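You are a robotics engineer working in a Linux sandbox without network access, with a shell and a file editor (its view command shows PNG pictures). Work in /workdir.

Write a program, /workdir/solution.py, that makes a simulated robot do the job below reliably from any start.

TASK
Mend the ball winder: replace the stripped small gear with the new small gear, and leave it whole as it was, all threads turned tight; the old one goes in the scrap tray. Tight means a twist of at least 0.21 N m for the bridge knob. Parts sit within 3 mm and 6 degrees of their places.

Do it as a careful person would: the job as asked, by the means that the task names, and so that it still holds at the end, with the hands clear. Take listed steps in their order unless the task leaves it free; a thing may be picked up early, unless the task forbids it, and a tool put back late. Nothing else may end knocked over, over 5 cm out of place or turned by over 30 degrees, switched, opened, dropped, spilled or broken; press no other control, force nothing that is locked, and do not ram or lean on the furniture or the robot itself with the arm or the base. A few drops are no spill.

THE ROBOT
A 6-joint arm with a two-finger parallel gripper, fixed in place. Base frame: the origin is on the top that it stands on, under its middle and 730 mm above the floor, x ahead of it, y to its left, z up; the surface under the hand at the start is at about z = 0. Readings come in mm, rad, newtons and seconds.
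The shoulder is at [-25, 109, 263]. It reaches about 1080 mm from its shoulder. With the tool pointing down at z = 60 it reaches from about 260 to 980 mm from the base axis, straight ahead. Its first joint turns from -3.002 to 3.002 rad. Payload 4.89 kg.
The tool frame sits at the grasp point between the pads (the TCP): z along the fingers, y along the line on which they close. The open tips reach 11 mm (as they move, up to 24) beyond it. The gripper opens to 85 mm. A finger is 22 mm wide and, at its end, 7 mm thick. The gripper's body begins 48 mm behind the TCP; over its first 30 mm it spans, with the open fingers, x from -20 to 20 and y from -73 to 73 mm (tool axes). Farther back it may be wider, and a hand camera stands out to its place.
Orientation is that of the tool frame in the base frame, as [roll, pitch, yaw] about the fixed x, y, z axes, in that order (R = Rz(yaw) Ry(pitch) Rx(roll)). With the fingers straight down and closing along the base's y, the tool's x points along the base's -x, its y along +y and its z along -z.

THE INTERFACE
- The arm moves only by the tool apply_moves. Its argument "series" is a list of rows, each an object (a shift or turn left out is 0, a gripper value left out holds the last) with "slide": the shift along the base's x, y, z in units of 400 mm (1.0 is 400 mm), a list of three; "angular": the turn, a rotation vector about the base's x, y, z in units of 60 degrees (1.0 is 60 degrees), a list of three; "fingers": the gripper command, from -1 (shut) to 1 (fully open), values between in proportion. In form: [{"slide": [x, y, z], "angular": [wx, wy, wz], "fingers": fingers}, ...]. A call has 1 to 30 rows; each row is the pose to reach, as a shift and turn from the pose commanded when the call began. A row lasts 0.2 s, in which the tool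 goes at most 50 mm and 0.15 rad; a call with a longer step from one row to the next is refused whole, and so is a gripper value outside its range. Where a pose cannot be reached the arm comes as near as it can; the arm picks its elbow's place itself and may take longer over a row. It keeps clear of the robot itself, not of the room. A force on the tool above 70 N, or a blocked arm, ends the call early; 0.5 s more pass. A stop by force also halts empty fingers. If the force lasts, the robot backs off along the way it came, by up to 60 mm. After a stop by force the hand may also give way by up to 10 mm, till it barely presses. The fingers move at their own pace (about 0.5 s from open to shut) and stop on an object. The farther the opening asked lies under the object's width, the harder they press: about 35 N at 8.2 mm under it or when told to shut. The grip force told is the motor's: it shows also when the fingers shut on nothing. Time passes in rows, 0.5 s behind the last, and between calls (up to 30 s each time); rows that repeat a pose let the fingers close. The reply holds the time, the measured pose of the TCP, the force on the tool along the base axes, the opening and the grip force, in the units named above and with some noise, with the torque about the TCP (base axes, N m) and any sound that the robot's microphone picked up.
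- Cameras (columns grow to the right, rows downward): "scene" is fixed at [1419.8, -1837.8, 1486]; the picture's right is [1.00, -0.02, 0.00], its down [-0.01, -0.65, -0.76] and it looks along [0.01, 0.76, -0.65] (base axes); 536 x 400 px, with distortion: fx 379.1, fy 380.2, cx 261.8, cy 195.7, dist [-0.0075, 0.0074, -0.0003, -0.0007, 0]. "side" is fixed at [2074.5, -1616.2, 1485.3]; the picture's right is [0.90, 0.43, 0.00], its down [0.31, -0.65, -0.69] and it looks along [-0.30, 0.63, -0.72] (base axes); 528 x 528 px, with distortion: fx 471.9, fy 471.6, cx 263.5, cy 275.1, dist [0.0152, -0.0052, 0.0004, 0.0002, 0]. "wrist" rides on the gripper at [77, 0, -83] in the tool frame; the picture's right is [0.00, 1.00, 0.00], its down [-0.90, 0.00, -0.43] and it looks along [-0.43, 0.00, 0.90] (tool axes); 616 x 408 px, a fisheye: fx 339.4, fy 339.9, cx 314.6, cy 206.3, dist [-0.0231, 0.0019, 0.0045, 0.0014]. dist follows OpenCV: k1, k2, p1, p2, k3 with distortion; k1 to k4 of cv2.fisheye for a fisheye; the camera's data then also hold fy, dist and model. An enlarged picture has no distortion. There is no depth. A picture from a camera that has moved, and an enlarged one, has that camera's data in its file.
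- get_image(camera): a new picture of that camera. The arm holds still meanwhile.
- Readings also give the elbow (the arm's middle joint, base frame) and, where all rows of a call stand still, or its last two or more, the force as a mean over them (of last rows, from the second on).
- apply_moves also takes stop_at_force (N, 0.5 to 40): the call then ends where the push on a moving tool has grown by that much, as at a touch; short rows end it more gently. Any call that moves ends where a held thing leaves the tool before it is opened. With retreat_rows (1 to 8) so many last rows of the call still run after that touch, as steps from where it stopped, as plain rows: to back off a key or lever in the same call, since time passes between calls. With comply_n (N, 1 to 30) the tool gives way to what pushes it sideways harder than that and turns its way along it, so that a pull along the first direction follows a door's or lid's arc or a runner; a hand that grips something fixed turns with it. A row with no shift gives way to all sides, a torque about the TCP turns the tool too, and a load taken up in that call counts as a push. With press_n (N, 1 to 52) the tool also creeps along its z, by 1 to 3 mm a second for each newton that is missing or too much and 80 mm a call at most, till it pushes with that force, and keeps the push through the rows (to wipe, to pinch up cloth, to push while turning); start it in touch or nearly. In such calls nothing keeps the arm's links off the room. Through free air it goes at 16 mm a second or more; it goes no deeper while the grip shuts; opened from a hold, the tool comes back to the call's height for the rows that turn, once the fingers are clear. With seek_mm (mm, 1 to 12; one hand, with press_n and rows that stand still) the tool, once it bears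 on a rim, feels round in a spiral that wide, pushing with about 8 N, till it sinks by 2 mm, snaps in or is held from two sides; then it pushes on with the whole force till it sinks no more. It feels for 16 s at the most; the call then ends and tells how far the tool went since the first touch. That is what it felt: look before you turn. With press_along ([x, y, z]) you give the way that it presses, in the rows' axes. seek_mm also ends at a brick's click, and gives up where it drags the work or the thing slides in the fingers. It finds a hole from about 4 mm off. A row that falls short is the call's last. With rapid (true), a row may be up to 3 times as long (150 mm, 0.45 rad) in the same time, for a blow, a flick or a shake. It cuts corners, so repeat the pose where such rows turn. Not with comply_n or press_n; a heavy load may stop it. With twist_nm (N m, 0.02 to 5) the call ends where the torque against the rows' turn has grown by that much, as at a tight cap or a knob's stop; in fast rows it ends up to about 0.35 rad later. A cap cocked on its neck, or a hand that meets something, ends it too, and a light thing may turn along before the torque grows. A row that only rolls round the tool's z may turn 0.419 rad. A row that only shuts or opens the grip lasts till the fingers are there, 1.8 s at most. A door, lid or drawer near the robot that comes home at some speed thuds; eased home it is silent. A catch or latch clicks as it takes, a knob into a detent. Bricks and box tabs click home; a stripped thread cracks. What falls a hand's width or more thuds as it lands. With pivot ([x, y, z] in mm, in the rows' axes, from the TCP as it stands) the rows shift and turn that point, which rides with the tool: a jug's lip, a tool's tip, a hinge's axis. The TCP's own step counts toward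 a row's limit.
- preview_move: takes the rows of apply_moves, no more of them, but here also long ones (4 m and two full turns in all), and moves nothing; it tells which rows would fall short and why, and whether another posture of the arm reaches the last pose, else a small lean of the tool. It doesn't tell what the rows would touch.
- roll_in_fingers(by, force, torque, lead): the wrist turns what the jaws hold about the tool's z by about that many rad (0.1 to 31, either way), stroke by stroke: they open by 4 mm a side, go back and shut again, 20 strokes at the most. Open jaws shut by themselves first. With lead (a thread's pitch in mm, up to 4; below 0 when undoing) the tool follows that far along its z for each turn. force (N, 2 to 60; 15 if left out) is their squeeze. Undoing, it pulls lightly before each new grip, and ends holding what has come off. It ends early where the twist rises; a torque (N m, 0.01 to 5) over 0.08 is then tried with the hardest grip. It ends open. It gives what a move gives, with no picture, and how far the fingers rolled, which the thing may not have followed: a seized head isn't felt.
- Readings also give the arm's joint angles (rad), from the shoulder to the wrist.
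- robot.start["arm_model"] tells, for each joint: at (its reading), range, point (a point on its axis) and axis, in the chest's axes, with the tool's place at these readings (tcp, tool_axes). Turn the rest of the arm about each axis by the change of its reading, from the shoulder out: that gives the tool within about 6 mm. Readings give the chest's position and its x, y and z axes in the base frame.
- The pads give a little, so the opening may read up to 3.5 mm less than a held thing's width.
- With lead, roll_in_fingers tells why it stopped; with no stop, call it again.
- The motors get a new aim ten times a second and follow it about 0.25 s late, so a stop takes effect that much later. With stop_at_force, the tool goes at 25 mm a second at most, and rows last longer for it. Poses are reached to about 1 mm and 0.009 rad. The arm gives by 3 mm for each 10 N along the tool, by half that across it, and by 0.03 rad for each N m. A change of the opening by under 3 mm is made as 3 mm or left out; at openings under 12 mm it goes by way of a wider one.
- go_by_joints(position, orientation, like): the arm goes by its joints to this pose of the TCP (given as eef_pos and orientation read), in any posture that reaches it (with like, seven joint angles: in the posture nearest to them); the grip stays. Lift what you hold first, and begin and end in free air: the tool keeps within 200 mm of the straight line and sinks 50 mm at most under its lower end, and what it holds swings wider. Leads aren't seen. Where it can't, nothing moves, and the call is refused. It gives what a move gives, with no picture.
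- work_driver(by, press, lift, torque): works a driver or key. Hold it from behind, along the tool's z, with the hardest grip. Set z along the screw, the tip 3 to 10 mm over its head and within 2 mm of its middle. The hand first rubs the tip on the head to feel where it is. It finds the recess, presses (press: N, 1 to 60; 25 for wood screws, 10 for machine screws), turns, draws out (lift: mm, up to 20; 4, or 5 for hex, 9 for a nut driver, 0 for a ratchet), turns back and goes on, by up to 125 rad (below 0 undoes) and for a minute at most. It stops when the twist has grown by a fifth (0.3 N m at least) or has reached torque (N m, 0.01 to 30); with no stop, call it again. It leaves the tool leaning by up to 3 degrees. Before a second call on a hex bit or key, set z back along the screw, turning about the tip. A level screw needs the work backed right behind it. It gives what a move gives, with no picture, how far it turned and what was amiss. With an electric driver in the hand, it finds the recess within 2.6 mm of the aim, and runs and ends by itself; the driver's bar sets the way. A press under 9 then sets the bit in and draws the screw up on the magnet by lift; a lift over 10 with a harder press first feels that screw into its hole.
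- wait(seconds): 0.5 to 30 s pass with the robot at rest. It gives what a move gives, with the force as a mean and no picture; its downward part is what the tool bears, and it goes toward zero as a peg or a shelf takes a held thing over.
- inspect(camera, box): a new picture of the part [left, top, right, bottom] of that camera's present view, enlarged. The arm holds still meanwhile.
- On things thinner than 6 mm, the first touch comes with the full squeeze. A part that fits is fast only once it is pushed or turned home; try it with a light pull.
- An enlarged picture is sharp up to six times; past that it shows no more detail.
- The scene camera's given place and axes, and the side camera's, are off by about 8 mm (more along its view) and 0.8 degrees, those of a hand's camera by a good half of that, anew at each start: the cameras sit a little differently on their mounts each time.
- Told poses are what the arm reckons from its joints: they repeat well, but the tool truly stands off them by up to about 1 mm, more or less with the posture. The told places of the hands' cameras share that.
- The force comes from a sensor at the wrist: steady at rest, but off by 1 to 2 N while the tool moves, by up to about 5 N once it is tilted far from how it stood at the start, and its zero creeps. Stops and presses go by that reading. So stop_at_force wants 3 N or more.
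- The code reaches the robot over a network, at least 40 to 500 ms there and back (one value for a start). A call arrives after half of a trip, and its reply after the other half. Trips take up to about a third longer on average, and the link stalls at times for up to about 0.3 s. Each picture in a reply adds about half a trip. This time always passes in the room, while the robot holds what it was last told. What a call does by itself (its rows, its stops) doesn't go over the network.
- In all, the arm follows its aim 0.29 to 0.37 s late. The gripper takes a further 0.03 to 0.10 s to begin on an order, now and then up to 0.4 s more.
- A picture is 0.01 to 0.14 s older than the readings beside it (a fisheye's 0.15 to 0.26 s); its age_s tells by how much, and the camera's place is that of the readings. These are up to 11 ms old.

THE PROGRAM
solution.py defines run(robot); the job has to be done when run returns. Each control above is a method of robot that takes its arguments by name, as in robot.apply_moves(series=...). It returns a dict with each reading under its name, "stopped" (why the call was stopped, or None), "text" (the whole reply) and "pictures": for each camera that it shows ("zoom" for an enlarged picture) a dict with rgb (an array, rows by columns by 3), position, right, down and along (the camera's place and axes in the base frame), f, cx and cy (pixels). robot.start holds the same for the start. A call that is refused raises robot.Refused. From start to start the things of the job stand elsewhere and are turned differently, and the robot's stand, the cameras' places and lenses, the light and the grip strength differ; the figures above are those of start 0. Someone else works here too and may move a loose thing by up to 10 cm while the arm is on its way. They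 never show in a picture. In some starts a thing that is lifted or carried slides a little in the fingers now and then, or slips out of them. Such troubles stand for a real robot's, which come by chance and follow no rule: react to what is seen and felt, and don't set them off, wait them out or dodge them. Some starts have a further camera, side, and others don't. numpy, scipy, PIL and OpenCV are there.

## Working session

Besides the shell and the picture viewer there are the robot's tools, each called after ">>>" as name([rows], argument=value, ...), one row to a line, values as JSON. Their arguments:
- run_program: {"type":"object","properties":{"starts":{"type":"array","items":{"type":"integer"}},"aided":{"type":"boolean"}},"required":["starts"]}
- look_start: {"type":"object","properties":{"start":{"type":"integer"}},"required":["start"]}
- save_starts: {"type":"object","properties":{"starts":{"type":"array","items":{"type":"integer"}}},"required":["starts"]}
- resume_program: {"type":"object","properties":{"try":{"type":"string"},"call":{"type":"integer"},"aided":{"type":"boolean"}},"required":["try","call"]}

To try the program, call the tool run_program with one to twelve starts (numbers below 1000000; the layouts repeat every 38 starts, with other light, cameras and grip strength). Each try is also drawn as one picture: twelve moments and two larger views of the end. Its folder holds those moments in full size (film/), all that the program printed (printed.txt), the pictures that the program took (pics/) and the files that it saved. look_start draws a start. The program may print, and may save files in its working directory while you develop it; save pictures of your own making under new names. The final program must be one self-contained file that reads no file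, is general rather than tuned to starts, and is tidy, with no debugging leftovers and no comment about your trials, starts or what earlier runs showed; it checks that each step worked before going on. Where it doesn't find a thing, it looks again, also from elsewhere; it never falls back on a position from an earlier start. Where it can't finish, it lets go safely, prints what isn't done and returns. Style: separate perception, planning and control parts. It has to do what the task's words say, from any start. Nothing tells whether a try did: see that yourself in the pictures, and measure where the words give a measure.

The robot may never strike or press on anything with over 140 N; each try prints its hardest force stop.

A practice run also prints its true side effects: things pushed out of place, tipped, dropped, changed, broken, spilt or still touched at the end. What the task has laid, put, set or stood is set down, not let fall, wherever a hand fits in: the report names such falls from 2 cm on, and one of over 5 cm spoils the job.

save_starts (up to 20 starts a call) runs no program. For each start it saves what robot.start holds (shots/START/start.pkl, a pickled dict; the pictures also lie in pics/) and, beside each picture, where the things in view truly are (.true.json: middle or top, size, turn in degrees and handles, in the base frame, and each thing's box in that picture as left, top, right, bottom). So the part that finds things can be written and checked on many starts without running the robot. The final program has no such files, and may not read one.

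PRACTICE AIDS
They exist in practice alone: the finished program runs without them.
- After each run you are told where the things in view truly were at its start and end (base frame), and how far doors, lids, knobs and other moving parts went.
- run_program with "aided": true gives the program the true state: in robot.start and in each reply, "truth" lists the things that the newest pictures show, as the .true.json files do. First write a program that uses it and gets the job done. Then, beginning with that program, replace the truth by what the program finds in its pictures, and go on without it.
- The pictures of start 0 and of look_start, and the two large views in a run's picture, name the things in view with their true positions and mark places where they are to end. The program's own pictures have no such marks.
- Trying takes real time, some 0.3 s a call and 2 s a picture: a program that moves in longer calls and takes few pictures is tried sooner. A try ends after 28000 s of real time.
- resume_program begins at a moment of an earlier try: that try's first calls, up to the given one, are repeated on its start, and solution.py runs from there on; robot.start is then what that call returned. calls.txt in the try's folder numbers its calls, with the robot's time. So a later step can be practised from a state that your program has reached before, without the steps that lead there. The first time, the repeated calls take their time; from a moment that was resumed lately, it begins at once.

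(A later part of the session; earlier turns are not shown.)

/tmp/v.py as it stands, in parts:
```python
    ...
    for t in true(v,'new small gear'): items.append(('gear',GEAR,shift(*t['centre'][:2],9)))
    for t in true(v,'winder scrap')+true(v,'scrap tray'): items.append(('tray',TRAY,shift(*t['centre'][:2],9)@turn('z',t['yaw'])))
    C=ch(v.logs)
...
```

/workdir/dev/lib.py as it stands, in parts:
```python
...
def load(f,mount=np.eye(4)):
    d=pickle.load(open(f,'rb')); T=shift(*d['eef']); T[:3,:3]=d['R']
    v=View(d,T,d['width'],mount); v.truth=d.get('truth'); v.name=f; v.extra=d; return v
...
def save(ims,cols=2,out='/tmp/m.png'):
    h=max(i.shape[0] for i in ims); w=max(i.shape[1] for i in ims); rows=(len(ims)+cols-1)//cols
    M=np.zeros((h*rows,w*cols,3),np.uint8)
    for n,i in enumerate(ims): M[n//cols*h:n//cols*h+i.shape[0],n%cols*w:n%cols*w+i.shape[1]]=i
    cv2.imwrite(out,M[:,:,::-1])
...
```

```bash
cd /workdir; sed -i "s/items.append(('tray',TRAY,shift(\*t\['centre'\]\[:2\],9)/items.append(('tray',TRAY,shift(*(t.get('centre') or t['top'])[:2],9)/" /tmp/v.py; python3 /tmp/v.py; python3 - <<'E'
import pickle
d=pickle.load(open('/workdir/runs/021_start5/v_001_look.pkl','rb'))
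for t in d['truth']: print(t)
E
```

```text
021_start1/v_001_look.pkl [-0.07 -0.16  4.46] [0.06 0.08 0.09 0.1 ]
021_start10/v_001_look.pkl [-0.09 -0.19  4.62] [0.07 0.1  0.1  0.12]
021_start10/v_006_cal4.pkl [-0.09 -0.19  4.7 ] [0.09 0.1  0.11 0.12]
021_start10/v_007_cal5.pkl [-0.09 -0.19  4.64] [0.09 0.1  0.11 0.12]
021_start11/v_001_look.pkl [-0.11 -0.14  4.83] [0.1  0.12 0.13 0.14]
021_start12/v_001_look.pkl [-0.11 -0.1   4.93] [0.1  0.11 0.12 0.13]
021_start13/v_001_look.pkl [-0.16 -0.08  4.63] [0.15 0.17 0.18 0.19]
021_start3/v_001_look.pkl [-0.1  -0.14  4.75] [0.08 0.1  0.11 0.12]
021_start5/v_001_look.pkl [-0.1  -0.15  4.68] [0.08 0.1  0.11 0.12]
021_start5/v_006_cal4.pkl [-0.1  -0.15  4.59] [0.1  0.11 0.12 0.13]
021_start5/v_007_cal5.pkl [-0.1  -0.15  4.66] [0.1  0.11 0.12 0.13]
021_start6/v_001_look.pkl [-0.11 -0.12  4.67] [0.1  0.11 0.12 0.13]
021_start6/v_006_cal4.pkl [-0.11 -0.12  4.73] [0.11 0.12 0.12 0.13]
021_start6/v_007_cal5.pkl [-0.11 -0.12  4.63] [0.11 0.12 0.13 0.14]
021_start7/v_001_look.pkl [-0.08 -0.13  4.76] [0.07 0.08 0.09 0.11]
021_start9/v_001_look.pkl [-0.18 -0.07  4.74] [0.17 0.18 0.19 0.2 ]
mat      p10 [-0.02 -0.01 -0.17] p50 [0. 0. 0.] p90 [0.03 0.01 0.1 ] | medians [-0. -0. -0.] [0. 0. 0.]
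bench    p10 [ 0.44 -0.46  0.08] p50 [ 0.47 -0.42  0.19] p90 [ 0.5  -0.36  0.35] | medians [ 0.45 -0.46  0.14] [ 0.49 -0.4   0.37]
bridge   p10 [ 0.32 -0.19 -0.32] p50 [ 0.38 -0.05 -0.07] p90 [ 0.5  -0.    0.11] | medians [ 0.33 -0.2  -0.28] [ 0.5  -0.02  0.06]
platter  p10 [ 0.46 -0.2  -0.49] p50 [ 0.6  -0.1  -0.15] p90 [ 0.97 -0.03  0.22] | medians [ 0.52 -0.2  -0.43] [ 0.96 -0.05 -0.01]
cone     p10 [ 0.21 -0.22  0.18] p50 [ 0.27 -0.14  0.34] p90 [ 0.33 -0.05  0.64] | medians [ 0.23 -0.21  0.21] [ 0.31 -0.1   0.65]
cap      p10 [ 0.16 -0.01 -0.8 ] p50 [ 0.18  0.08 -0.37] p90 [ 0.23  0.1  -0.09] | medians [ 0.17  0.05 -0.7 ] [ 0.22  0.09 -0.25]
crank    p10 [ 0.17 -0.27 -0.35] p50 [ 0.22 -0.01 -0.12] p90 [0.35 0.09 0.27] | medians [ 0.2  -0.2  -0.22] [0.32 0.04 0.2 ]
knob     p10 [ 0.18 -0.3  -0.84] p50 [ 0.23 -0.02 -0.27] p90 [0.33 0.07 0.13] | medians [ 0.2  -0.04 -0.58] [ 0.26 -0.   -0.08]
knob2    p10 [ 0.15 -0.1  -0.7 ] p50 [0.18 0.04 0.04] p90 [0.3  0.08 0.44] | medians [ 0.16 -0.05 -0.59] [0.28 0.06 0.14]
base     p10 [ 0.25 -0.37 -0.04] p50 [ 0.34 -0.22  0.4 ] p90 [ 0.41 -0.14  0.62] | medians [ 0.29 -0.37  0.24] [ 0.4  -0.18  0.49]
gear     p10 [0.11 0.01 0.33] p50 [0.13 0.07 0.66] p90 [0.18 0.12 0.82] | medians [0.11 0.04 0.51] [0.17 0.13 0.78]
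tray     p10 [ 0.1   0.09 -0.06] p50 [0.12 0.11 0.27] p90 [0.12 0.12 0.46] | medians [0.11 0.1  0.15] [0.12 0.11 0.42]
{'name': 'wooden gear', 'centre': [265.0, 575.0, 58.0], 'size': [135.0, 135.0, 47.0], 'yaw': 90.0, 'tilt': 0, 'foot_top_z': [34.0, 81.0]}
{'name': 'new small gear', 'centre': [442.0, 335.0, 27.0], 'size': [53.0, 53.0, 36.0], 'yaw': 58.0, 'tilt': 0, 'foot_top_z': [9.0, 45.0]}
{'name': 'gear bridge', 'centre': [265.0, 536.0, 61.0], 'size': [280.0, 44.0, 10.0], 'yaw': 90.0, 'tilt': 0, 'foot_top_z': [56.0, 66.0]}
{'name': 'platter', 'centre': [265.0, 480.0, 75.0], 'size': [58.0, 58.0, 10.0], 'yaw': 90.0, 'tilt': 0, 'foot_top_z': [70.0, 80.0]}
{'name': 'winding cone', 'centre': [265.0, 480.0, 122.0], 'size': [44.0, 42.0, 84.0], 'yaw': 90.0, 'tilt': 0, 'foot_top_z': [80.0, 164.0]}
{'name': 'bridge knob', 'centre': [265.0, 412.0, 75.0], 'size': [28.0, 28.0, 18.0], 'yaw': 90.0, 'tilt': 0, 'foot_top_z': [66.0, 84.0]}
{'name': 'bridge knob', 'centre': [265.0, 660.0, 75.0], 'size': [28.0, 28.0, 18.0], 'yaw': 90.0, 'tilt': 0, 'foot_top_z': [66.0, 84.0]}
{'name': 'winder crank', 'centre': [288.0, 575.0, 95.0], 'size': [22.0, 67.0, 49.0], 'yaw': 90.0, 'tilt': 0, 'foot_top_z': [70.0, 119.0]}
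{'name': 'end cap', 'centre': [265.0, 480.0, 174.0], 'size': [22.0, 22.0, 16.0], 'yaw': 90.0, 'tilt': 0, 'foot_top_z': [166.0, 182.0]}
{'name': 'stripped small gear', 'centre': [265.0, 480.0, 52.0], 'size': [53.0, 53.0, 36.0], 'yaw': 90.0, 'tilt': 0, 'foot_top_z': [34.0, 70.0]}
{'name': 'winder scrap', 'top': [370.0, 820.0, 13.0], 'size': [104.0, 104.0], 'yaw': 90.0}
{'name': 'ball winder leaflet', 'centre': [5.0, 529.0, 213.0], 'size': [420.0, 193.0, 265.0], 'yaw': 89.0, 'tilt': 0, 'foot_top_z': [80.0, 345.0]}
{'name': 'ball winder base', 'centre': [265.0, 525.0, 93.0], 'size': [310.0, 144.0, 167.0], 'yaw': 90.0, 'tilt': 0, 'foot_top_z': [9.0, 176.0]}
{'name': 'ball winder kit board', 'centre': [310.0, 530.0, 5.0], 'size': [880.0, 330.0, 9.0], 'yaw': 90.0, 'tilt': 0, 'foot_top_z': [0.0, 9.0]}
```

```bash
cd /workdir; for r in 012 017 019 020; do echo "=== $r"; sed -n '/^def run/,$p' runs/${r}_start8/solution.py | head -70; cut -c1-190 runs/${r}_start8/printed.txt | head -70; done | head -420
```

```text
=== 012
def run(robot):
    a=Arm(robot); brief(a,'start')
    a.cR=yawR(155); a.cp=V(265,610,103); z=100.5
    for i in range(25):
        z=stroke_off(a,265,610,z); brief(a,f's{i} z={z:.1f}')
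        if a.p[2]>z+2.2: break
    a.move(a.cp+10*UP,step=3,stop_at_force=5); brief(a,'up')
    if not a.last['stopped']: a.move(a.cp+30*UP,step=10,hold=1)
    zoom_at(a,'stud',[265,610,70],50); zoom_at(a,'knob',a.p-14*UP,70);tr(a,'bridge knob','ball winder base')
start 210.8 p [264.6 610.  101. ] yaw 155.4 f [-2.89, 1.13, -2.06] t [-0.05, -0.09, -0.06] w 26.0 42.6  
s0 z=101.0 216.3 p [264.8 610.  101.6] yaw 154.9 f [0.6, 1.4, -6.1] t [-0.01, -0.04, 0.01] w 25.6 42.5  
s1 z=101.4 221.8 p [264.2 610.4 102.4] yaw 155.2 f [-2.0, 2.4, -5.6] t [-0.1, 0.21, -0.01] w 26.0 42.7  
s2 z=101.9 227.2 p [264.6 610.2 102.5] yaw 154.8 f [1.1, 1.7, -9.5] t [-0.03, 0.01, 0.02] w 26.0 42.3  
s3 z=102.3 232.6 p [264.6 609.9 103.4] yaw 155.1 f [0.6, 2.2, -6.0] t [-0.09, -0.06, -0.02] w 26.0 42.9  
s4 z=102.8 238.1 p [264.6 609.8 103.9] yaw 155.1 f [0.8, 1.7, -6.2] t [-0.06, -0.05, -0.03] w 26.0 42.6  
s5 z=103.2 243.5 p [264.4 610.1 104.2] yaw 155.1 f [-2.6, 1.2, -4.9] t [0.02, -0.04, -0.03] w 26.0 43.0  
s6 z=103.7 248.9 p [264.5 610.1 107.4] yaw 155.0 f [-0.5, 0.2, -0.3] t [-0.03, -0.09, -0.04] w 25.6 42.9  
up 250.6 p [264.3 610.2 118.1] yaw 154.9 f [-0.3, -0.3, -0.4] t [0.04, -0.05, -0.03] w 25.6 43.0  
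   TRUE bridge knob [265.0, 362.0, 75.0] 90.0 0 [66.0, 84.0]
   TRUE bridge knob [266.0, 610.0, 126.0] -138.0 0 [117.0, 135.0]
   TRUE ball winder base [265.0, 475.0, 93.0] 90.0 0 [9.0, 176.0]
=== 017
def run(robot):
    a=Arm(robot); brief(a,'start')
    for i in range(2):
        a.call('wait',seconds=1.0); a.show('wait')
    a.grip(38)
    for i in range(3):
        a.call('wait',seconds=1.0); brief(a,'open')
    a.pic('k'); tr(a,'bridge knob')
    o=a.call('roll_in_fingers',by=1.0,force=60,torque=0.3,lead=1.25); a.show('roll')
    a.pic('k'); tr(a,'bridge knob')
    o=a.call('roll_in_fingers',by=1.0,force=60,torque=0.3,lead=1.25); a.show('roll')
    a.pic('k'); tr(a,'bridge knob')
    o=a.call('roll_in_fingers',by=1.0,force=60,torque=0.45,lead=1.25); a.show('roll')
    a.pic('k'); tr(a,'bridge knob')
    o=a.call('roll_in_fingers',by=1.0,force=60,torque=0.7,lead=1.25); a.show('roll')
    a.pic('k'); tr(a,'bridge knob')
    o=a.call('roll_in_fingers',by=1.0,force=60,torque=1.2,lead=1.25); a.show('roll')
    a.pic('k'); tr(a,'bridge knob')
start 693.8 p [264.5 609.5  96.4] yaw 85.0 f [0.1, 1.3, -0.3] t [-0.13, -0.05, -0.11] w 27.9 43.2  stopped in row 17: the torque grew by the amount asked; the 
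wait | clock: 695.7 ; p: [264.5, 609.5, 96.4] ; o: [3.14, 0.004, -1.654] ; f: [0.1, 0.5, 0.1] ; mean force: [0.09, 0.77, -0.03] ; torque: [-0.11, -0.01, -0.04] ; width: 27.9 ; gf: 42.8
wait | clock: 697.5 ; p: [264.5, 609.5, 96.4] ; o: [3.14, 0.004, -1.654] ; f: [0.3, 1.1, -0.2] ; mean force: [0.05, 0.78, -0.06] ; torque: [-0.1, -0.01, -0.04] ; width: 27.9 ; gf: 42.7
open 700.6 p [264.5 609.5  96.4] yaw 85.2 f [0.02, 0.8, -0.23] t [-0.16, -0.02, -0.02] w 37.6 0.1  
open 702.4 p [264.5 609.5  96.4] yaw 85.2 f [0.01, 0.77, -0.21] t [-0.08, -0.04, -0.01] w 37.6 0.1  
open 704.2 p [264.5 609.5  96.4] yaw 85.2 f [0.01, 0.78, -0.24] t [-0.13, -0.03, -0.01] w 37.6 0.0  
roll | clock: 717.8 ; p: [264.3, 609.5, 96.4] ; o: [3.141, 0.004, -1.89] ; f: [-0.4, 0.4, 0.0] ; mean force: [-0.16, 0.7, 0.07] ; torque: [-0.07, -0.08, -0.01] ; width: 41.6 ; gf: 0.0 ; fing
   TRUE bridge knob [264.0, 610.0, 75.0] 71.0 0 [66.0, 84.0]
roll | clock: 733.1 ; p: [263.5, 609.7, 96.4] ; o: [-3.141, 0.005, -2.298] ; f: [-0.3, 1.0, 0.2] ; mean force: [0.01, 0.89, 0.09] ; torque: [-0.14, -0.08, -0.02] ; width: 42.0 ; gf: 0.1 ; fi
   TRUE bridge knob [264.0, 610.0, 75.0] 70.0 0 [66.0, 84.0]
roll | clock: 746.6 ; p: [263.5, 609.8, 96.4] ; o: [-3.142, 0.006, -2.443] ; f: [0.6, 0.9, 0.3] ; mean force: [0.32, 0.94, -0.01] ; torque: [-0.14, 0.08, -0.02] ; width: 38.9 ; gf: 0.1 ; fin
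   TRUE bridge knob [264.0, 610.0, 75.0] 61.0 0 [66.0, 84.0]
roll | clock: 760.3 ; p: [263.5, 609.8, 96.4] ; o: [3.142, 0.003, -2.656] ; f: [0.0, 0.9, 0.1] ; mean force: [0.01, 0.83, 0.48] ; torque: [-0.14, -0.01, 0.0] ; width: 38.9 ; gf: 0.0 ; finger
   TRUE bridge knob [264.0, 610.0, 75.0] 50.0 0 [66.0, 84.0]
roll | clock: 767.9 ; p: [263.1, 609.9, 96.2] ; o: [3.14, 0.005, 2.627] ; f: [-0.2, 0.6, 0.3] ; mean force: [-0.05, 0.71, 0.06] ; torque: [-0.09, -0.04, -0.03] ; width: 39.3 ; gf: 0.0 ; fing
   TRUE bridge knob [264.0, 610.0, 75.0] 49.0 0 [66.0, 84.0]
=== 019
def run(robot):
    a=Arm(robot); brief(a,'start')
    # knob A
    a.move([384,303,220],yawR(0),fingers=40,hold=1); a.pic('k'); k=[t for t in truth(a.last,'bridge knob') if t['centre'][2]<30][0]['centre']; print(k)
    a.move([k[0],k[1],39.5],step=25,hold=1); a.grip(0); brief(a,'k'); a.move([k[0],k[1],130],step=20); a.move([340,362,130],yawR(90))
    a.move([265,362,130],step=25,hold=1); a.move([265,362,130],yawR(155),hold=1)
    a.move([265,362,112],hold=1); a.move([265,362,95],step=1.5,stop_at_force=5); brief(a,'stud'); tr(a,'bridge knob')
    a.move(a.cp-UP,hold=2); brief(a,'push')
    a.move(a.cp,yawR(25),astep=0.149,hold=2); brief(a,'first')
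    a.move(a.p+3*UP,hold=2); brief(a,'pull'); a.move(a.cp-4*UP,hold=2); brief(a,'push')
    z=a.p[2]
    for i in range(22):
        P=V(265,362,z); sweep=np.radians(130); n=6; dz=1.25*130/360
        L=[(P,0,None),(P,0,38)]+[(P,sweep*i/n,None) for i in range(1,n+1)]+[(P,sweep,None),(P,sweep,0)]
        rows_call(a,L)
        a.move(P-UP*(dz+.5),yawR(25),astep=0.4,twist_nm=0.15,hold=2); z-=dz; brief(a,f's{i} z={z:.1f}')
        if a.last['stopped']: break
    a.pic('k'); tr(a,'bridge knob')
    for i in range(2):
        a.grip(38); a.move([265,362,96],yawR(125),astep=0.4,hold=1)
        o=a.call('roll_in_fingers',by=1.2,force=60,torque=0.38,lead=1.25); a.show('roll'); a.pic('k'); tr(a,'bridge knob')
    a.move([265,362,230],step=25)
    # platter
    q=tilt_tcp(339,130,10.5,58); g=tilt_tcp(264,430,71.5,58)
    a.move(q+V(40,0,190),TILT,fingers=75); a.move(q+V(40,0,50),hold=1); zoom_at(a,'platter',[340,130,15],90); tr(a,'platter')
    a.move(q,step=15,hold=1); a.grip(0); brief(a,'platter'); a.move(q+180*UP,step=20); a.move(g+120*UP,step=25,hold=1); zoom_at(a,'platter',[270,430,195],130); tr(a,'platter')
    a.move(g+90*UP,step=3,stop_at_force=14); brief(a,'in')
    a.move(g+12*UP,step=10); a.move(g-5*UP,step=2,stop_at_force=8); brief(a,'seat'); a.grip(75); a.move(g+V(50,0,40),step=15,hold=1); zoom_at(a,'platter',[265,430,80],90); tr(a,'platter')
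    a.move(g+V(80,0,160)); a.move([200,730,240],DOWN,fingers=55); a.move([200,730,150],hold=1); zoom_at(a,'cone',[200,730,80],90); tr(a,'winding cone')
    a.move([200,730,84],step=20,hold=1); a.grip(0); brief(a,'cone'); a.move([200,730,270],step=20); a.move([265,430,270],step=20,hold=1); zoom_at(a,'cone',[265,430,240],120); tr(a,'winding cone')
    a.move([265,430,235],step=3,stop_at_force=14); brief(a,'in'); a.move([265,430,165],step=10); a.move([265,430,148],step=2,stop_at_force=8); brief(a,'seat'); a.grip(55); a.move([265,430,250],step=20,hold=1); zoom_at(a,'cone',[265,430,165],90); tr(a,'winding cone')
    a.move([410,640,250],fingers=40); a.move([410,640,100],hold=1); zoom_at(a,'cap',[410,640,20],70); tr(a,'end cap')
    a.move([410,640,35],step=20,hold=1); a.grip(0); brief(a,'cap'); a.move([410,640,220],step=20); a.move([265,430,220],step=20,hold=1); zoom_at(a,'cap',[265,430,195],90); tr(a,'end cap')
    a.move([265,430,205],hold=2); brief(a,'above')
    press(a,265,430,205,180,'cap')
    a.move(a.p,hold=2); a.pic('cap'); tr(a,'end cap')
    a.move(a.p+1.0*UP,hold=2); brief(a,'pull'); a.move(a.p,hold=2)
    a.grip(40); a.move([265,430,300],step=25,hold=1); a.pic('cap'); tr(a,'end cap')
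start 783.0 p [265.  524.7 220.1] yaw -0.1 f [0.5, 0.4, 0.0] t [-0.05, 0.06, -0.03] w 39.7 0.0  
[380.0, 230.0, 18.0]
STOP | clock: 789.7 ; p: [380.8, 230.9, 49.5] ; o: [3.117, -0.005, -3.14] ; f: [-3.5, -0.8, 20.3] ; mean force: [-6.18, 6.05, 34.83] ; torque: [0.64, 0.0, 0.05] ; width: 27.5 ; gf: 0.9 ; sto
Traceback (most recent call last):
  File "solution.py", line 140, in run
    a.move([k[0],k[1],39.5],step=25,hold=1); a.grip(0); brief(a,'k'); a.move([k[0],k[1],130],step=20); a.move([340,362,130],yawR(90))
                                             ~~~~~~^^^
  File "solution.py", line 46, in grip
    return s.call('apply_moves',series=[dict(fingers=f)])
           ~~~~~~^^^^^^^^^^^^^^^^^^^^^^^^^^^^^^^^^^^^^^^^
  File "solution.py", line 21, in call
    if o.get('stopped') and not ('stop_at_force' in k or 'twist_nm' in k or name=='roll_in_fingers' or 'press_n' in k): s.show('STOP'); raise RuntimeError('stop')
                                                                                                                                        ^^^^^^^^^^^^^^^^^^^^^^^^^^
RuntimeError: stop
=== 020
def run(robot):
    a=Arm(robot); brief(a,'start')
    # knob A
    k=[380,230]
    for zz in (220,120,75,75):
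        a.move([k[0],k[1],zz],yawR(0),fingers=50,hold=1); a.pic('k'); k=[t for t in truth(a.last,'bridge knob') if t['centre'][2]<30][0]['centre']; print(zz,k)
    a.move([k[0],k[1],39.5],step=5,stop_at_force=6); a.grip(0); brief(a,'k'); a.move([k[0],k[1],130],step=20); a.move([340,362,130],yawR(90))
    a.move([265,362,130],step=25,hold=1); a.move([265,362,130],yawR(155),hold=1)
    a.move([265,362,112],hold=1); a.move([265,362,95],step=1.5,stop_at_force=5); brief(a,'stud'); tr(a,'bridge knob')
    a.move(a.cp-UP,hold=2); brief(a,'push')
    a.move(a.cp,yawR(25),astep=0.149,hold=2); brief(a,'first')
    a.move(a.p+3*UP,hold=2); brief(a,'pull'); a.move(a.cp-4*UP,hold=2); brief(a,'push')
    z=a.p[2]
    for i in range(22):
        P=V(265,362,z); sweep=np.radians(130); n=6; dz=1.25*130/360
        L=[(P,0,None),(P,0,38)]+[(P,sweep*i/n,None) for i in range(1,n+1)]+[(P,sweep,None),(P,sweep,0)]
        rows_call(a,L)
        a.move(P-UP*(dz+.5),yawR(25),astep=0.4,twist_nm=0.15,hold=2); z-=dz; brief(a,f's{i} z={z:.1f}')
        if a.last['stopped']: break
    a.pic('k'); tr(a,'bridge knob')
    for i in range(2):
        a.grip(38); a.move([265,362,96],yawR(125),astep=0.4,hold=1)
        o=a.call('roll_in_fingers',by=1.2,force=60,torque=0.38,lead=1.25); a.show('roll'); a.pic('k'); tr(a,'bridge knob')
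    a.move([265,362,230],step=25)
    # platter
    q=tilt_tcp(339,130,10.5,58); g=tilt_tcp(264,430,71.5,58)
    a.move(q+V(40,0,190),TILT,fingers=75); a.move(q+V(40,0,50),hold=1); zoom_at(a,'platter',[340,130,15],90); tr(a,'platter')
    a.move(q,step=15,hold=1); a.grip(0); brief(a,'platter'); a.move(q+180*UP,step=20); a.move(g+120*UP,step=25,hold=1); zoom_at(a,'platter',[270,430,195],130); tr(a,'platter')
    a.move(g+90*UP,step=3,stop_at_force=14); brief(a,'in')
    a.move(g+12*UP,step=10); a.move(g-5*UP,step=2,stop_at_force=8); brief(a,'seat'); a.grip(75); a.move(g+V(50,0,40),step=15,hold=1); zoom_at(a,'platter',[265,430,80],90); tr(a,'platter')
    a.move(g+V(80,0,160)); a.move([200,730,240],DOWN,fingers=55); a.move([200,730,150],hold=1); zoom_at(a,'cone',[200,730,80],90); tr(a,'winding cone')
    a.move([200,730,84],step=20,hold=1); a.grip(0); brief(a,'cone'); a.move([200,730,270],step=20); a.move([265,430,270],step=20,hold=1); zoom_at(a,'cone',[265,430,240],120); tr(a,'winding cone')
    a.move([265,430,235],step=3,stop_at_force=14); brief(a,'in'); a.move([265,430,165],step=10); a.move([265,430,148],step=2,stop_at_force=8); brief(a,'seat'); a.grip(55); a.move([265,430,250],step=20,hold=1); zoom_at(a,'cone',[265,430,165],90); tr(a,'winding cone')
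    a.move([410,640,250],fingers=40); a.move([410,640,100],hold=1); zoom_at(a,'cap',[410,640,20],70); tr(a,'end cap')
    a.move([410,640,35],step=20,hold=1); a.grip(0); brief(a,'cap'); a.move([410,640,220],step=20); a.move([265,430,220],step=20,hold=1); zoom_at(a,'cap',[265,430,195],90); tr(a,'end cap')
    a.move([265,430,205],hold=2); brief(a,'above')
    press(a,265,430,205,180,'cap')
    a.move(a.p,hold=2); a.pic('cap'); tr(a,'end cap')
    a.move(a.p+1.0*UP,hold=2); brief(a,'pull'); a.move(a.p,hold=2)
    a.grip(40); a.move([265,430,300],step=25,hold=1); a.pic('cap'); tr(a,'end cap')
start 783.0 p [265.1 524.7 220.2] yaw -0.1 f [0.5, 0.4, 0.0] t [-0.05, 0.06, -0.03] w 39.7 0.1  
220 [380.0, 230.0, 18.0]
120 [380.0, 230.0, 18.0]
75 [383.0, 292.0, 18.0]
75 [384.0, 303.0, 18.0]
k 796.4 p [383.4 303.3  39.2] yaw -0.1 f [0.2, 0.34, 0.27] t [-0.06, 0.01, -0.01] w 26.0 42.4  
stud 809.6 p [265.  362.1 103.7] yaw 155.0 f [0.3, 0.7, 0.7] t [-0.07, -0.08, 0.0] w 26.0 42.7  stopped in row 8: the force on the tool changed by as much a
   TRUE bridge knob [265.0, 362.0, 83.0] -47.0 0 [73.0, 92.0]
push 811.1 p [265.  362.1 103.7] yaw 155.0 f [-0.27, 0.18, 3.34] t [-0.1, -0.05, -0.01] w 26.0 43.0  
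first 815.6 p [264.6 362.1 103.2] yaw 25.0 f [-0.44, 0.69, 0.55] t [-0.12, -0.11, -0.01] w 26.0 42.4  
pull 817.1 p [264.6 362.  103.3] yaw 25.1 f [0.93, 1.64, -8.59] t [-0.06, -0.06, -0.02] w 26.0 42.8  
push 818.6 p [264.6 362.1 103.2] yaw 25.1 f [-1.37, -0.55, 2.04] t [-0.15, -0.02, -0.02] w 26.0 43.0  
s0 z=102.7 824.7 p [265.  362.3 103.7] yaw 24.9 f [-0.47, -0.14, 3.35] t [-0.1, 0.01, 0.01] w 26.0 42.9  
s1 z=102.3 830.7 p [264.4 362.1 102.6] yaw 24.9 f [-0.58, 0.06, 2.84] t [-0.12, 0.01, 0.0] w 26.9 42.8  
s2 z=101.8 836.9 p [264.4 362.1 101.7] yaw 25.1 f [0.28, 0.39, 0.34] t [-0.06, -0.04, -0.02] w 27.3 42.6  
s3 z=101.4 843.0 p [264.3 362.1 101.1] yaw 25.0 f [0.02, 0.3, 0.46] t [-0.07, -0.08, -0.02] w 27.5 42.7  
s4 z=100.9 849.1 p [264.4 362.2 101. ] yaw 24.9 f [-0.36, -0.31, 2.83] t [-0.03, -0.01, 0.0] w 27.9 42.3  
s5 z=100.5 855.2 p [264.6 362.  100.3] yaw 25.0 f [0.38, 0.27, 0.52] t [-0.08, 0.01, -0.03] w 27.9 42.9  
s6 z=100.0 861.4 p [264.5 361.9  99.8] yaw 25.2 f [-0.18, 0.32, 0.23] t [-0.11, -0.13, -0.01] w 27.5 42.6  
s7 z=99.6 867.5 p [264.4 361.7 100. ] yaw 24.9 f [-4.05, -0.49, 3.61] t [-0.1, -0.01, 0.01] w 27.3 42.6  
s8 z=99.1 873.6 p [263.9 361.6  99.2] yaw 25.0 f [-4.1, -4.62, 3.98] t [0.08, -0.08, 0.01] w 26.0 42.7  
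s9 z=98.7 879.7 p [263.8 361.7  98.2] yaw 24.9 f [-3.53, -3.62, 1.23] t [-0.04, -0.07, 0.02] w 26.0 42.1  
s10 z=98.2 885.8 p [264.  361.9  97.7] yaw 24.6 f [-4.05, -1.48, 0.82] t [-0.06, -0.06, -0.03] w 26.0 42.8  
s11 z=97.8 891.9 p [263.9 361.6  97. ] yaw 24.9 f [-4.48, -3.71, 1.31] t [-0.11, -0.15, 0.01] w 25.6 43.1  
s12 z=97.3 897.9 p [263.6 361.8  96.6] yaw 24.8 f [-4.19, -3.67, 1.02] t [-0.07, -0.12, 0.01] w 26.0 42.9  
s13 z=96.9 904.0 p [263.8 361.9  96.4] yaw 25.1 f [-4.13, 0.13, 0.83] t [-0.17, 0.02, -0.05] w 25.6 42.9  
s14 z=96.4 910.5 p [263.6 361.7  95.4] yaw 24.9 f [-4.64, -4.58, 1.17] t [0.04, 0.01, -0.03] w 26.0 42.7  
s15 z=96.0 915.8 p [264.  361.8  95.3] yaw 93.7 f [-0.1, 2.1, 0.7] t [-0.03, 0.19, -0.24] w 26.0 42.7  stopped in row 5: the torque grew by the amount asked; the c
   TRUE bridge knob [264.0, 362.0, 75.0] -64.0 0 [66.0, 84.0]
roll | clock: 932.4 ; p: [263.7, 361.8, 96.1] ; o: [3.138, 0.005, -1.107] ; f: [-0.5, 0.5, 0.7] ; mean force: [-0.57, 0.62, 0.53] ; torque: [-0.08, -0.11, -0.02] ; width: 41.6 ; gf: 0.1 ; fi
   TRUE bridge knob [264.0, 362.0, 75.0] -79.0 0 [66.0, 84.0]
roll | clock: 948.6 ; p: [263.6, 361.6, 95.9] ; o: [-3.141, 0.001, -1.023] ; f: [-0.4, 0.4, 0.7] ; mean force: [-0.43, 0.37, 0.55] ; torque: [-0.06, -0.1, -0.04] ; width: 38.9 ; gf: 0.0 ; fi
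   TRUE bridge knob [264.0, 362.0, 75.0] -82.0 0 [66.0, 84.0]
   TRUE bridge knob [265.0, 610.0, 75.0] 71.0 0 [66.0, 84.0]
   TRUE platter [340.0, 130.0, 14.0] 90.0 0 [9.0, 19.0]
platter 961.5 p [348.6 129.9  31.3] yaw 0.2 f [0.16, 1.67, 0.08] t [-0.2, -0.02, 0.17] w 58.0 42.5  
   TRUE platter [265.0, 430.0, 195.0] 90.0 0 [190.0, 200.0]
in 971.0 p [273.4 430.  181.6] yaw -0.3 f [-0.7, 1.3, -0.3] t [-0.18, -0.07, 0.14] w 58.0 42.5  
seat 976.1 p [273.4 430.   92.1] yaw -0.3 f [0.1, 1.6, 0.9] t [-0.2, 0.0, 0.15] w 58.0 42.4  stopped in row 9: the force on the tool changed by as much a
   TRUE platter [265.0, 430.0, 75.0] 90.0 0 [70.0, 80.0]
   TRUE winding cone [200.0, 730.0, 51.0] 90.0 0 [9.0, 93.0]
cone 991.8 p [199.5 730.3  84. ] yaw -0.1 f [-0.23, 0.13, 0.83] t [0.0, -0.1, -0.01] w 34.9 42.3  
   TRUE winding cone [265.0, 430.0, 237.0] 90.0 0 [195.0, 279.0]
in 1002.6 p [264.4 430.3 234.3] yaw -0.1 f [-0.8, 0.8, -0.5] t [-0.14, -0.14, -0.01] w 34.9 42.6  
seat 1007.2 p [264.  430.1 155.2] yaw -0.1 f [-1.4, -0.3, 0.7] t [-0.06, 0.0, 0.0] w 34.9 42.7  stopped in row 8: the force on the tool changed by as much a
   TRUE winding cone [265.0, 430.0, 122.0] 90.0 0 [80.0, 164.0]
   TRUE end cap [411.0, 640.0, 17.0] 90.0 0 [9.0, 25.0]
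cap 1018.7 p [410.3 640.3  35.1] yaw -0.1 f [-0.66, 0.8, 1.04] t [-0.09, -0.06, -0.01] w 22.1 42.7  
   TRUE end cap [265.0, 430.0, 201.0] 90.0 0 [193.0, 209.0]
above 1027.2 p [264.8 429.9 204.9] yaw -0.1 f [0.24, 1.1, 0.27] t [-0.17, 0.04, 0.0] w 22.1 42.8  
cap cz=204.0 1028.7 p [264.7 430.  204. ] yaw -0.1 f [-0.02, 1.06, 0.7] t [-0.21, -0.03, -0.02] w 22.1 43.0  
cap cz=203.0 1030.1 p [264.9 430.1 202.8] yaw -0.1 f [-0.43, 1.01, 0.66] t [-0.19, -0.06, 0.0] w 22.1 42.8  
cap cz=202.0 1031.6 p [264.7 430.  201.9] yaw -0.1 f [-0.3, 0.76, 0.52] t [-0.05, -0.1, -0.01] w 22.1 42.7  
cap cz=201.0 1033.1 p [264.8 430.1 200.8] yaw -0.1 f [-0.47, 0.73, 0.62] t [-0.08, -0.1, -0.01] w 22.1 43.0  
cap cz=200.0 1034.6 p [264.5 430.1 200.3] yaw -0.1 f [-1.33, 0.48, 2.08] t [-0.08, -0.01, -0.01] w 22.1 42.8  
cap cz=199.0 1036.0 p [264.2 429.9 200.1] yaw -0.1 f [-1.61, 0.36, 2.82] t [-0.09, 0.03, -0.01] w 22.1 43.5  
cap cz=198.0 1037.5 p [264.3 429.9 197.9] yaw 0.0 f [-4.24, 0.11, 2.35] t [-0.06, -0.01, -0.02] w 22.1 42.5  
cap cz=197.0 1038.9 p [264.2 429.9 196.4] yaw 0.0 f [-3.9, 0.24, 1.99] t [-0.06, 0.0, 0.0] w 22.1 43.1  
cap cz=196.0 1040.5 p [264.2 429.9 195.9] yaw 0.0 f [-3.77, 0.33, 1.78] t [-0.04, 0.05, 0.0] w 22.1 43.5  
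cap cz=195.0 1042.0 p [264.1 430.1 194.8] yaw 0.0 f [-4.02, 0.66, 2.12] t [-0.14, 0.0, -0.01] w 22.1 43.5  
cap cz=194.0 1043.5 p [264.1 430.1 194.4] yaw 0.0 f [-3.87, 0.66, 1.98] t [-0.11, 0.0, -0.01] w 22.1 43.1  
cap cz=193.0 1044.9 p [264.  430.  193.6] yaw 0.0 f [-3.98, 0.2, 3.31] t [-0.11, 0.02, -0.03] w 22.1 42.2  
cap cz=192.0 1046.4 p [264.  430.  193.6] yaw 0.0 f [-4.27, -0.12, 4.94] t [-0.09, 0.01, -0.02] w 22.1 42.2  
cap cz=191.0 1047.9 p [264.  430.1 193.5] yaw 0.0 f [-4.69, -0.61, 7.46] t [-0.1, 0.02, -0.02] w 22.1 42.9  
cap cz=190.0 1049.4 p [264.1 430.1 193.4] yaw 0.0 f [-5.15, -1.15, 10.0] t [-0.12, 0.06, -0.02] w 22.1 43.1  
cap cz=189.0 1050.8 p [263.8 429.9 192.3] yaw 0.0 f [-6.82, -2.07, 10.45] t [-0.04, 0.03, -0.02] w 22.1 42.4 snap 
cap cz=188.0 1052.4 p [263.8 429.9 192.3] yaw 0.0 f [-5.82, -2.15, 12.31] t [-0.09, 0.05, -0.01] w 22.1 42.4  
cap cz=187.0 1053.8 p [263.8 429.9 192.3] yaw 0.0 f [-6.16, -2.68, 14.9] t [-0.09, 0.01, -0.01] w 22.1 42.6  
cap cz=186.0 1055.3 p [263.9 429.9 192.3] yaw 0.0 f [-6.63, -3.22, 17.43] t [-0.11, 0.02, -0.01] w 22.1 42.4  
cap cz=185.0 1056.8 p [263.9 429.9 192.3] yaw 0.0 f [-7.07, -3.75, 20.1] t [-0.16, 0.08, -0.02] w 22.1 42.9  
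```

```bash
cd /workdir; python3 --version; grep -a -i -E "pull|snap|TRUE" runs/018_start8/printed.txt | cut -c1-170 | head -20; cat > /tmp/v.py <<'E'
exec(open('/workdir/dev/lib.py').read())
M=pickle.load(open('dev/mount8.pkl','rb'))
ims=[load('runs/'+f+'.pkl',M).rgb for f in ['013_start8/v_011_open','013_start8/v_012_gear','013_start8/v_004_stud','013_start8/v_005_hub','016_start8/v_003_new','016_start8/v_005_new','016_start8/v_009_hub','005_start0/v_004_shaftz','008_start0/v_009_spindle']]
save(ims,3)
E
python3 /tmp/v.py
```

```text
Python 3.13.15
   TRUE winder crank [414.0, 560.0, 33.0] 90.0 3 [7.0, 59.0]
   TRUE winder crank [414.0, 560.0, 128.0] 90.0 2 [102.0, 154.0]
   TRUE winder crank [288.0, 525.0, 128.0] 90.0 2 [102.0, 154.0]
crank cz=90.0 765.9 p [265.3 524.9  95.8] yaw -0.1 f [-2.0, -3.42, 13.74] t [-0.18, -0.07, -0.01] w 22.1 42.5 snap 
   TRUE winder crank [287.0, 525.0, 95.0] 90.0 0 [70.0, 119.0]
pull 777.9 p [265.4 525.   96.1] yaw -0.1 f [0.23, 0.35, -1.42] t [-0.1, -0.07, -0.02] w 22.1 42.4  
   TRUE winder crank [287.0, 525.0, 95.0] 90.0 0 [70.0, 119.0]
   TRUE bridge knob [384.0, 303.0, 18.0] 159.0 0 [9.0, 27.0]
   TRUE bridge knob [265.0, 610.0, 75.0] 71.0 0 [66.0, 84.0]
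pull 809.2 p [264.8 362.  104.6] yaw 25.0 f [-0.1, 0.46, 0.3] t [-0.08, -0.04, -0.03] w 0.0 34.7  
    a.move(a.p+3*UP,hold=2); brief(a,'pull'); a.move(a.cp-4*UP,hold=2); brief(a,'push')
```

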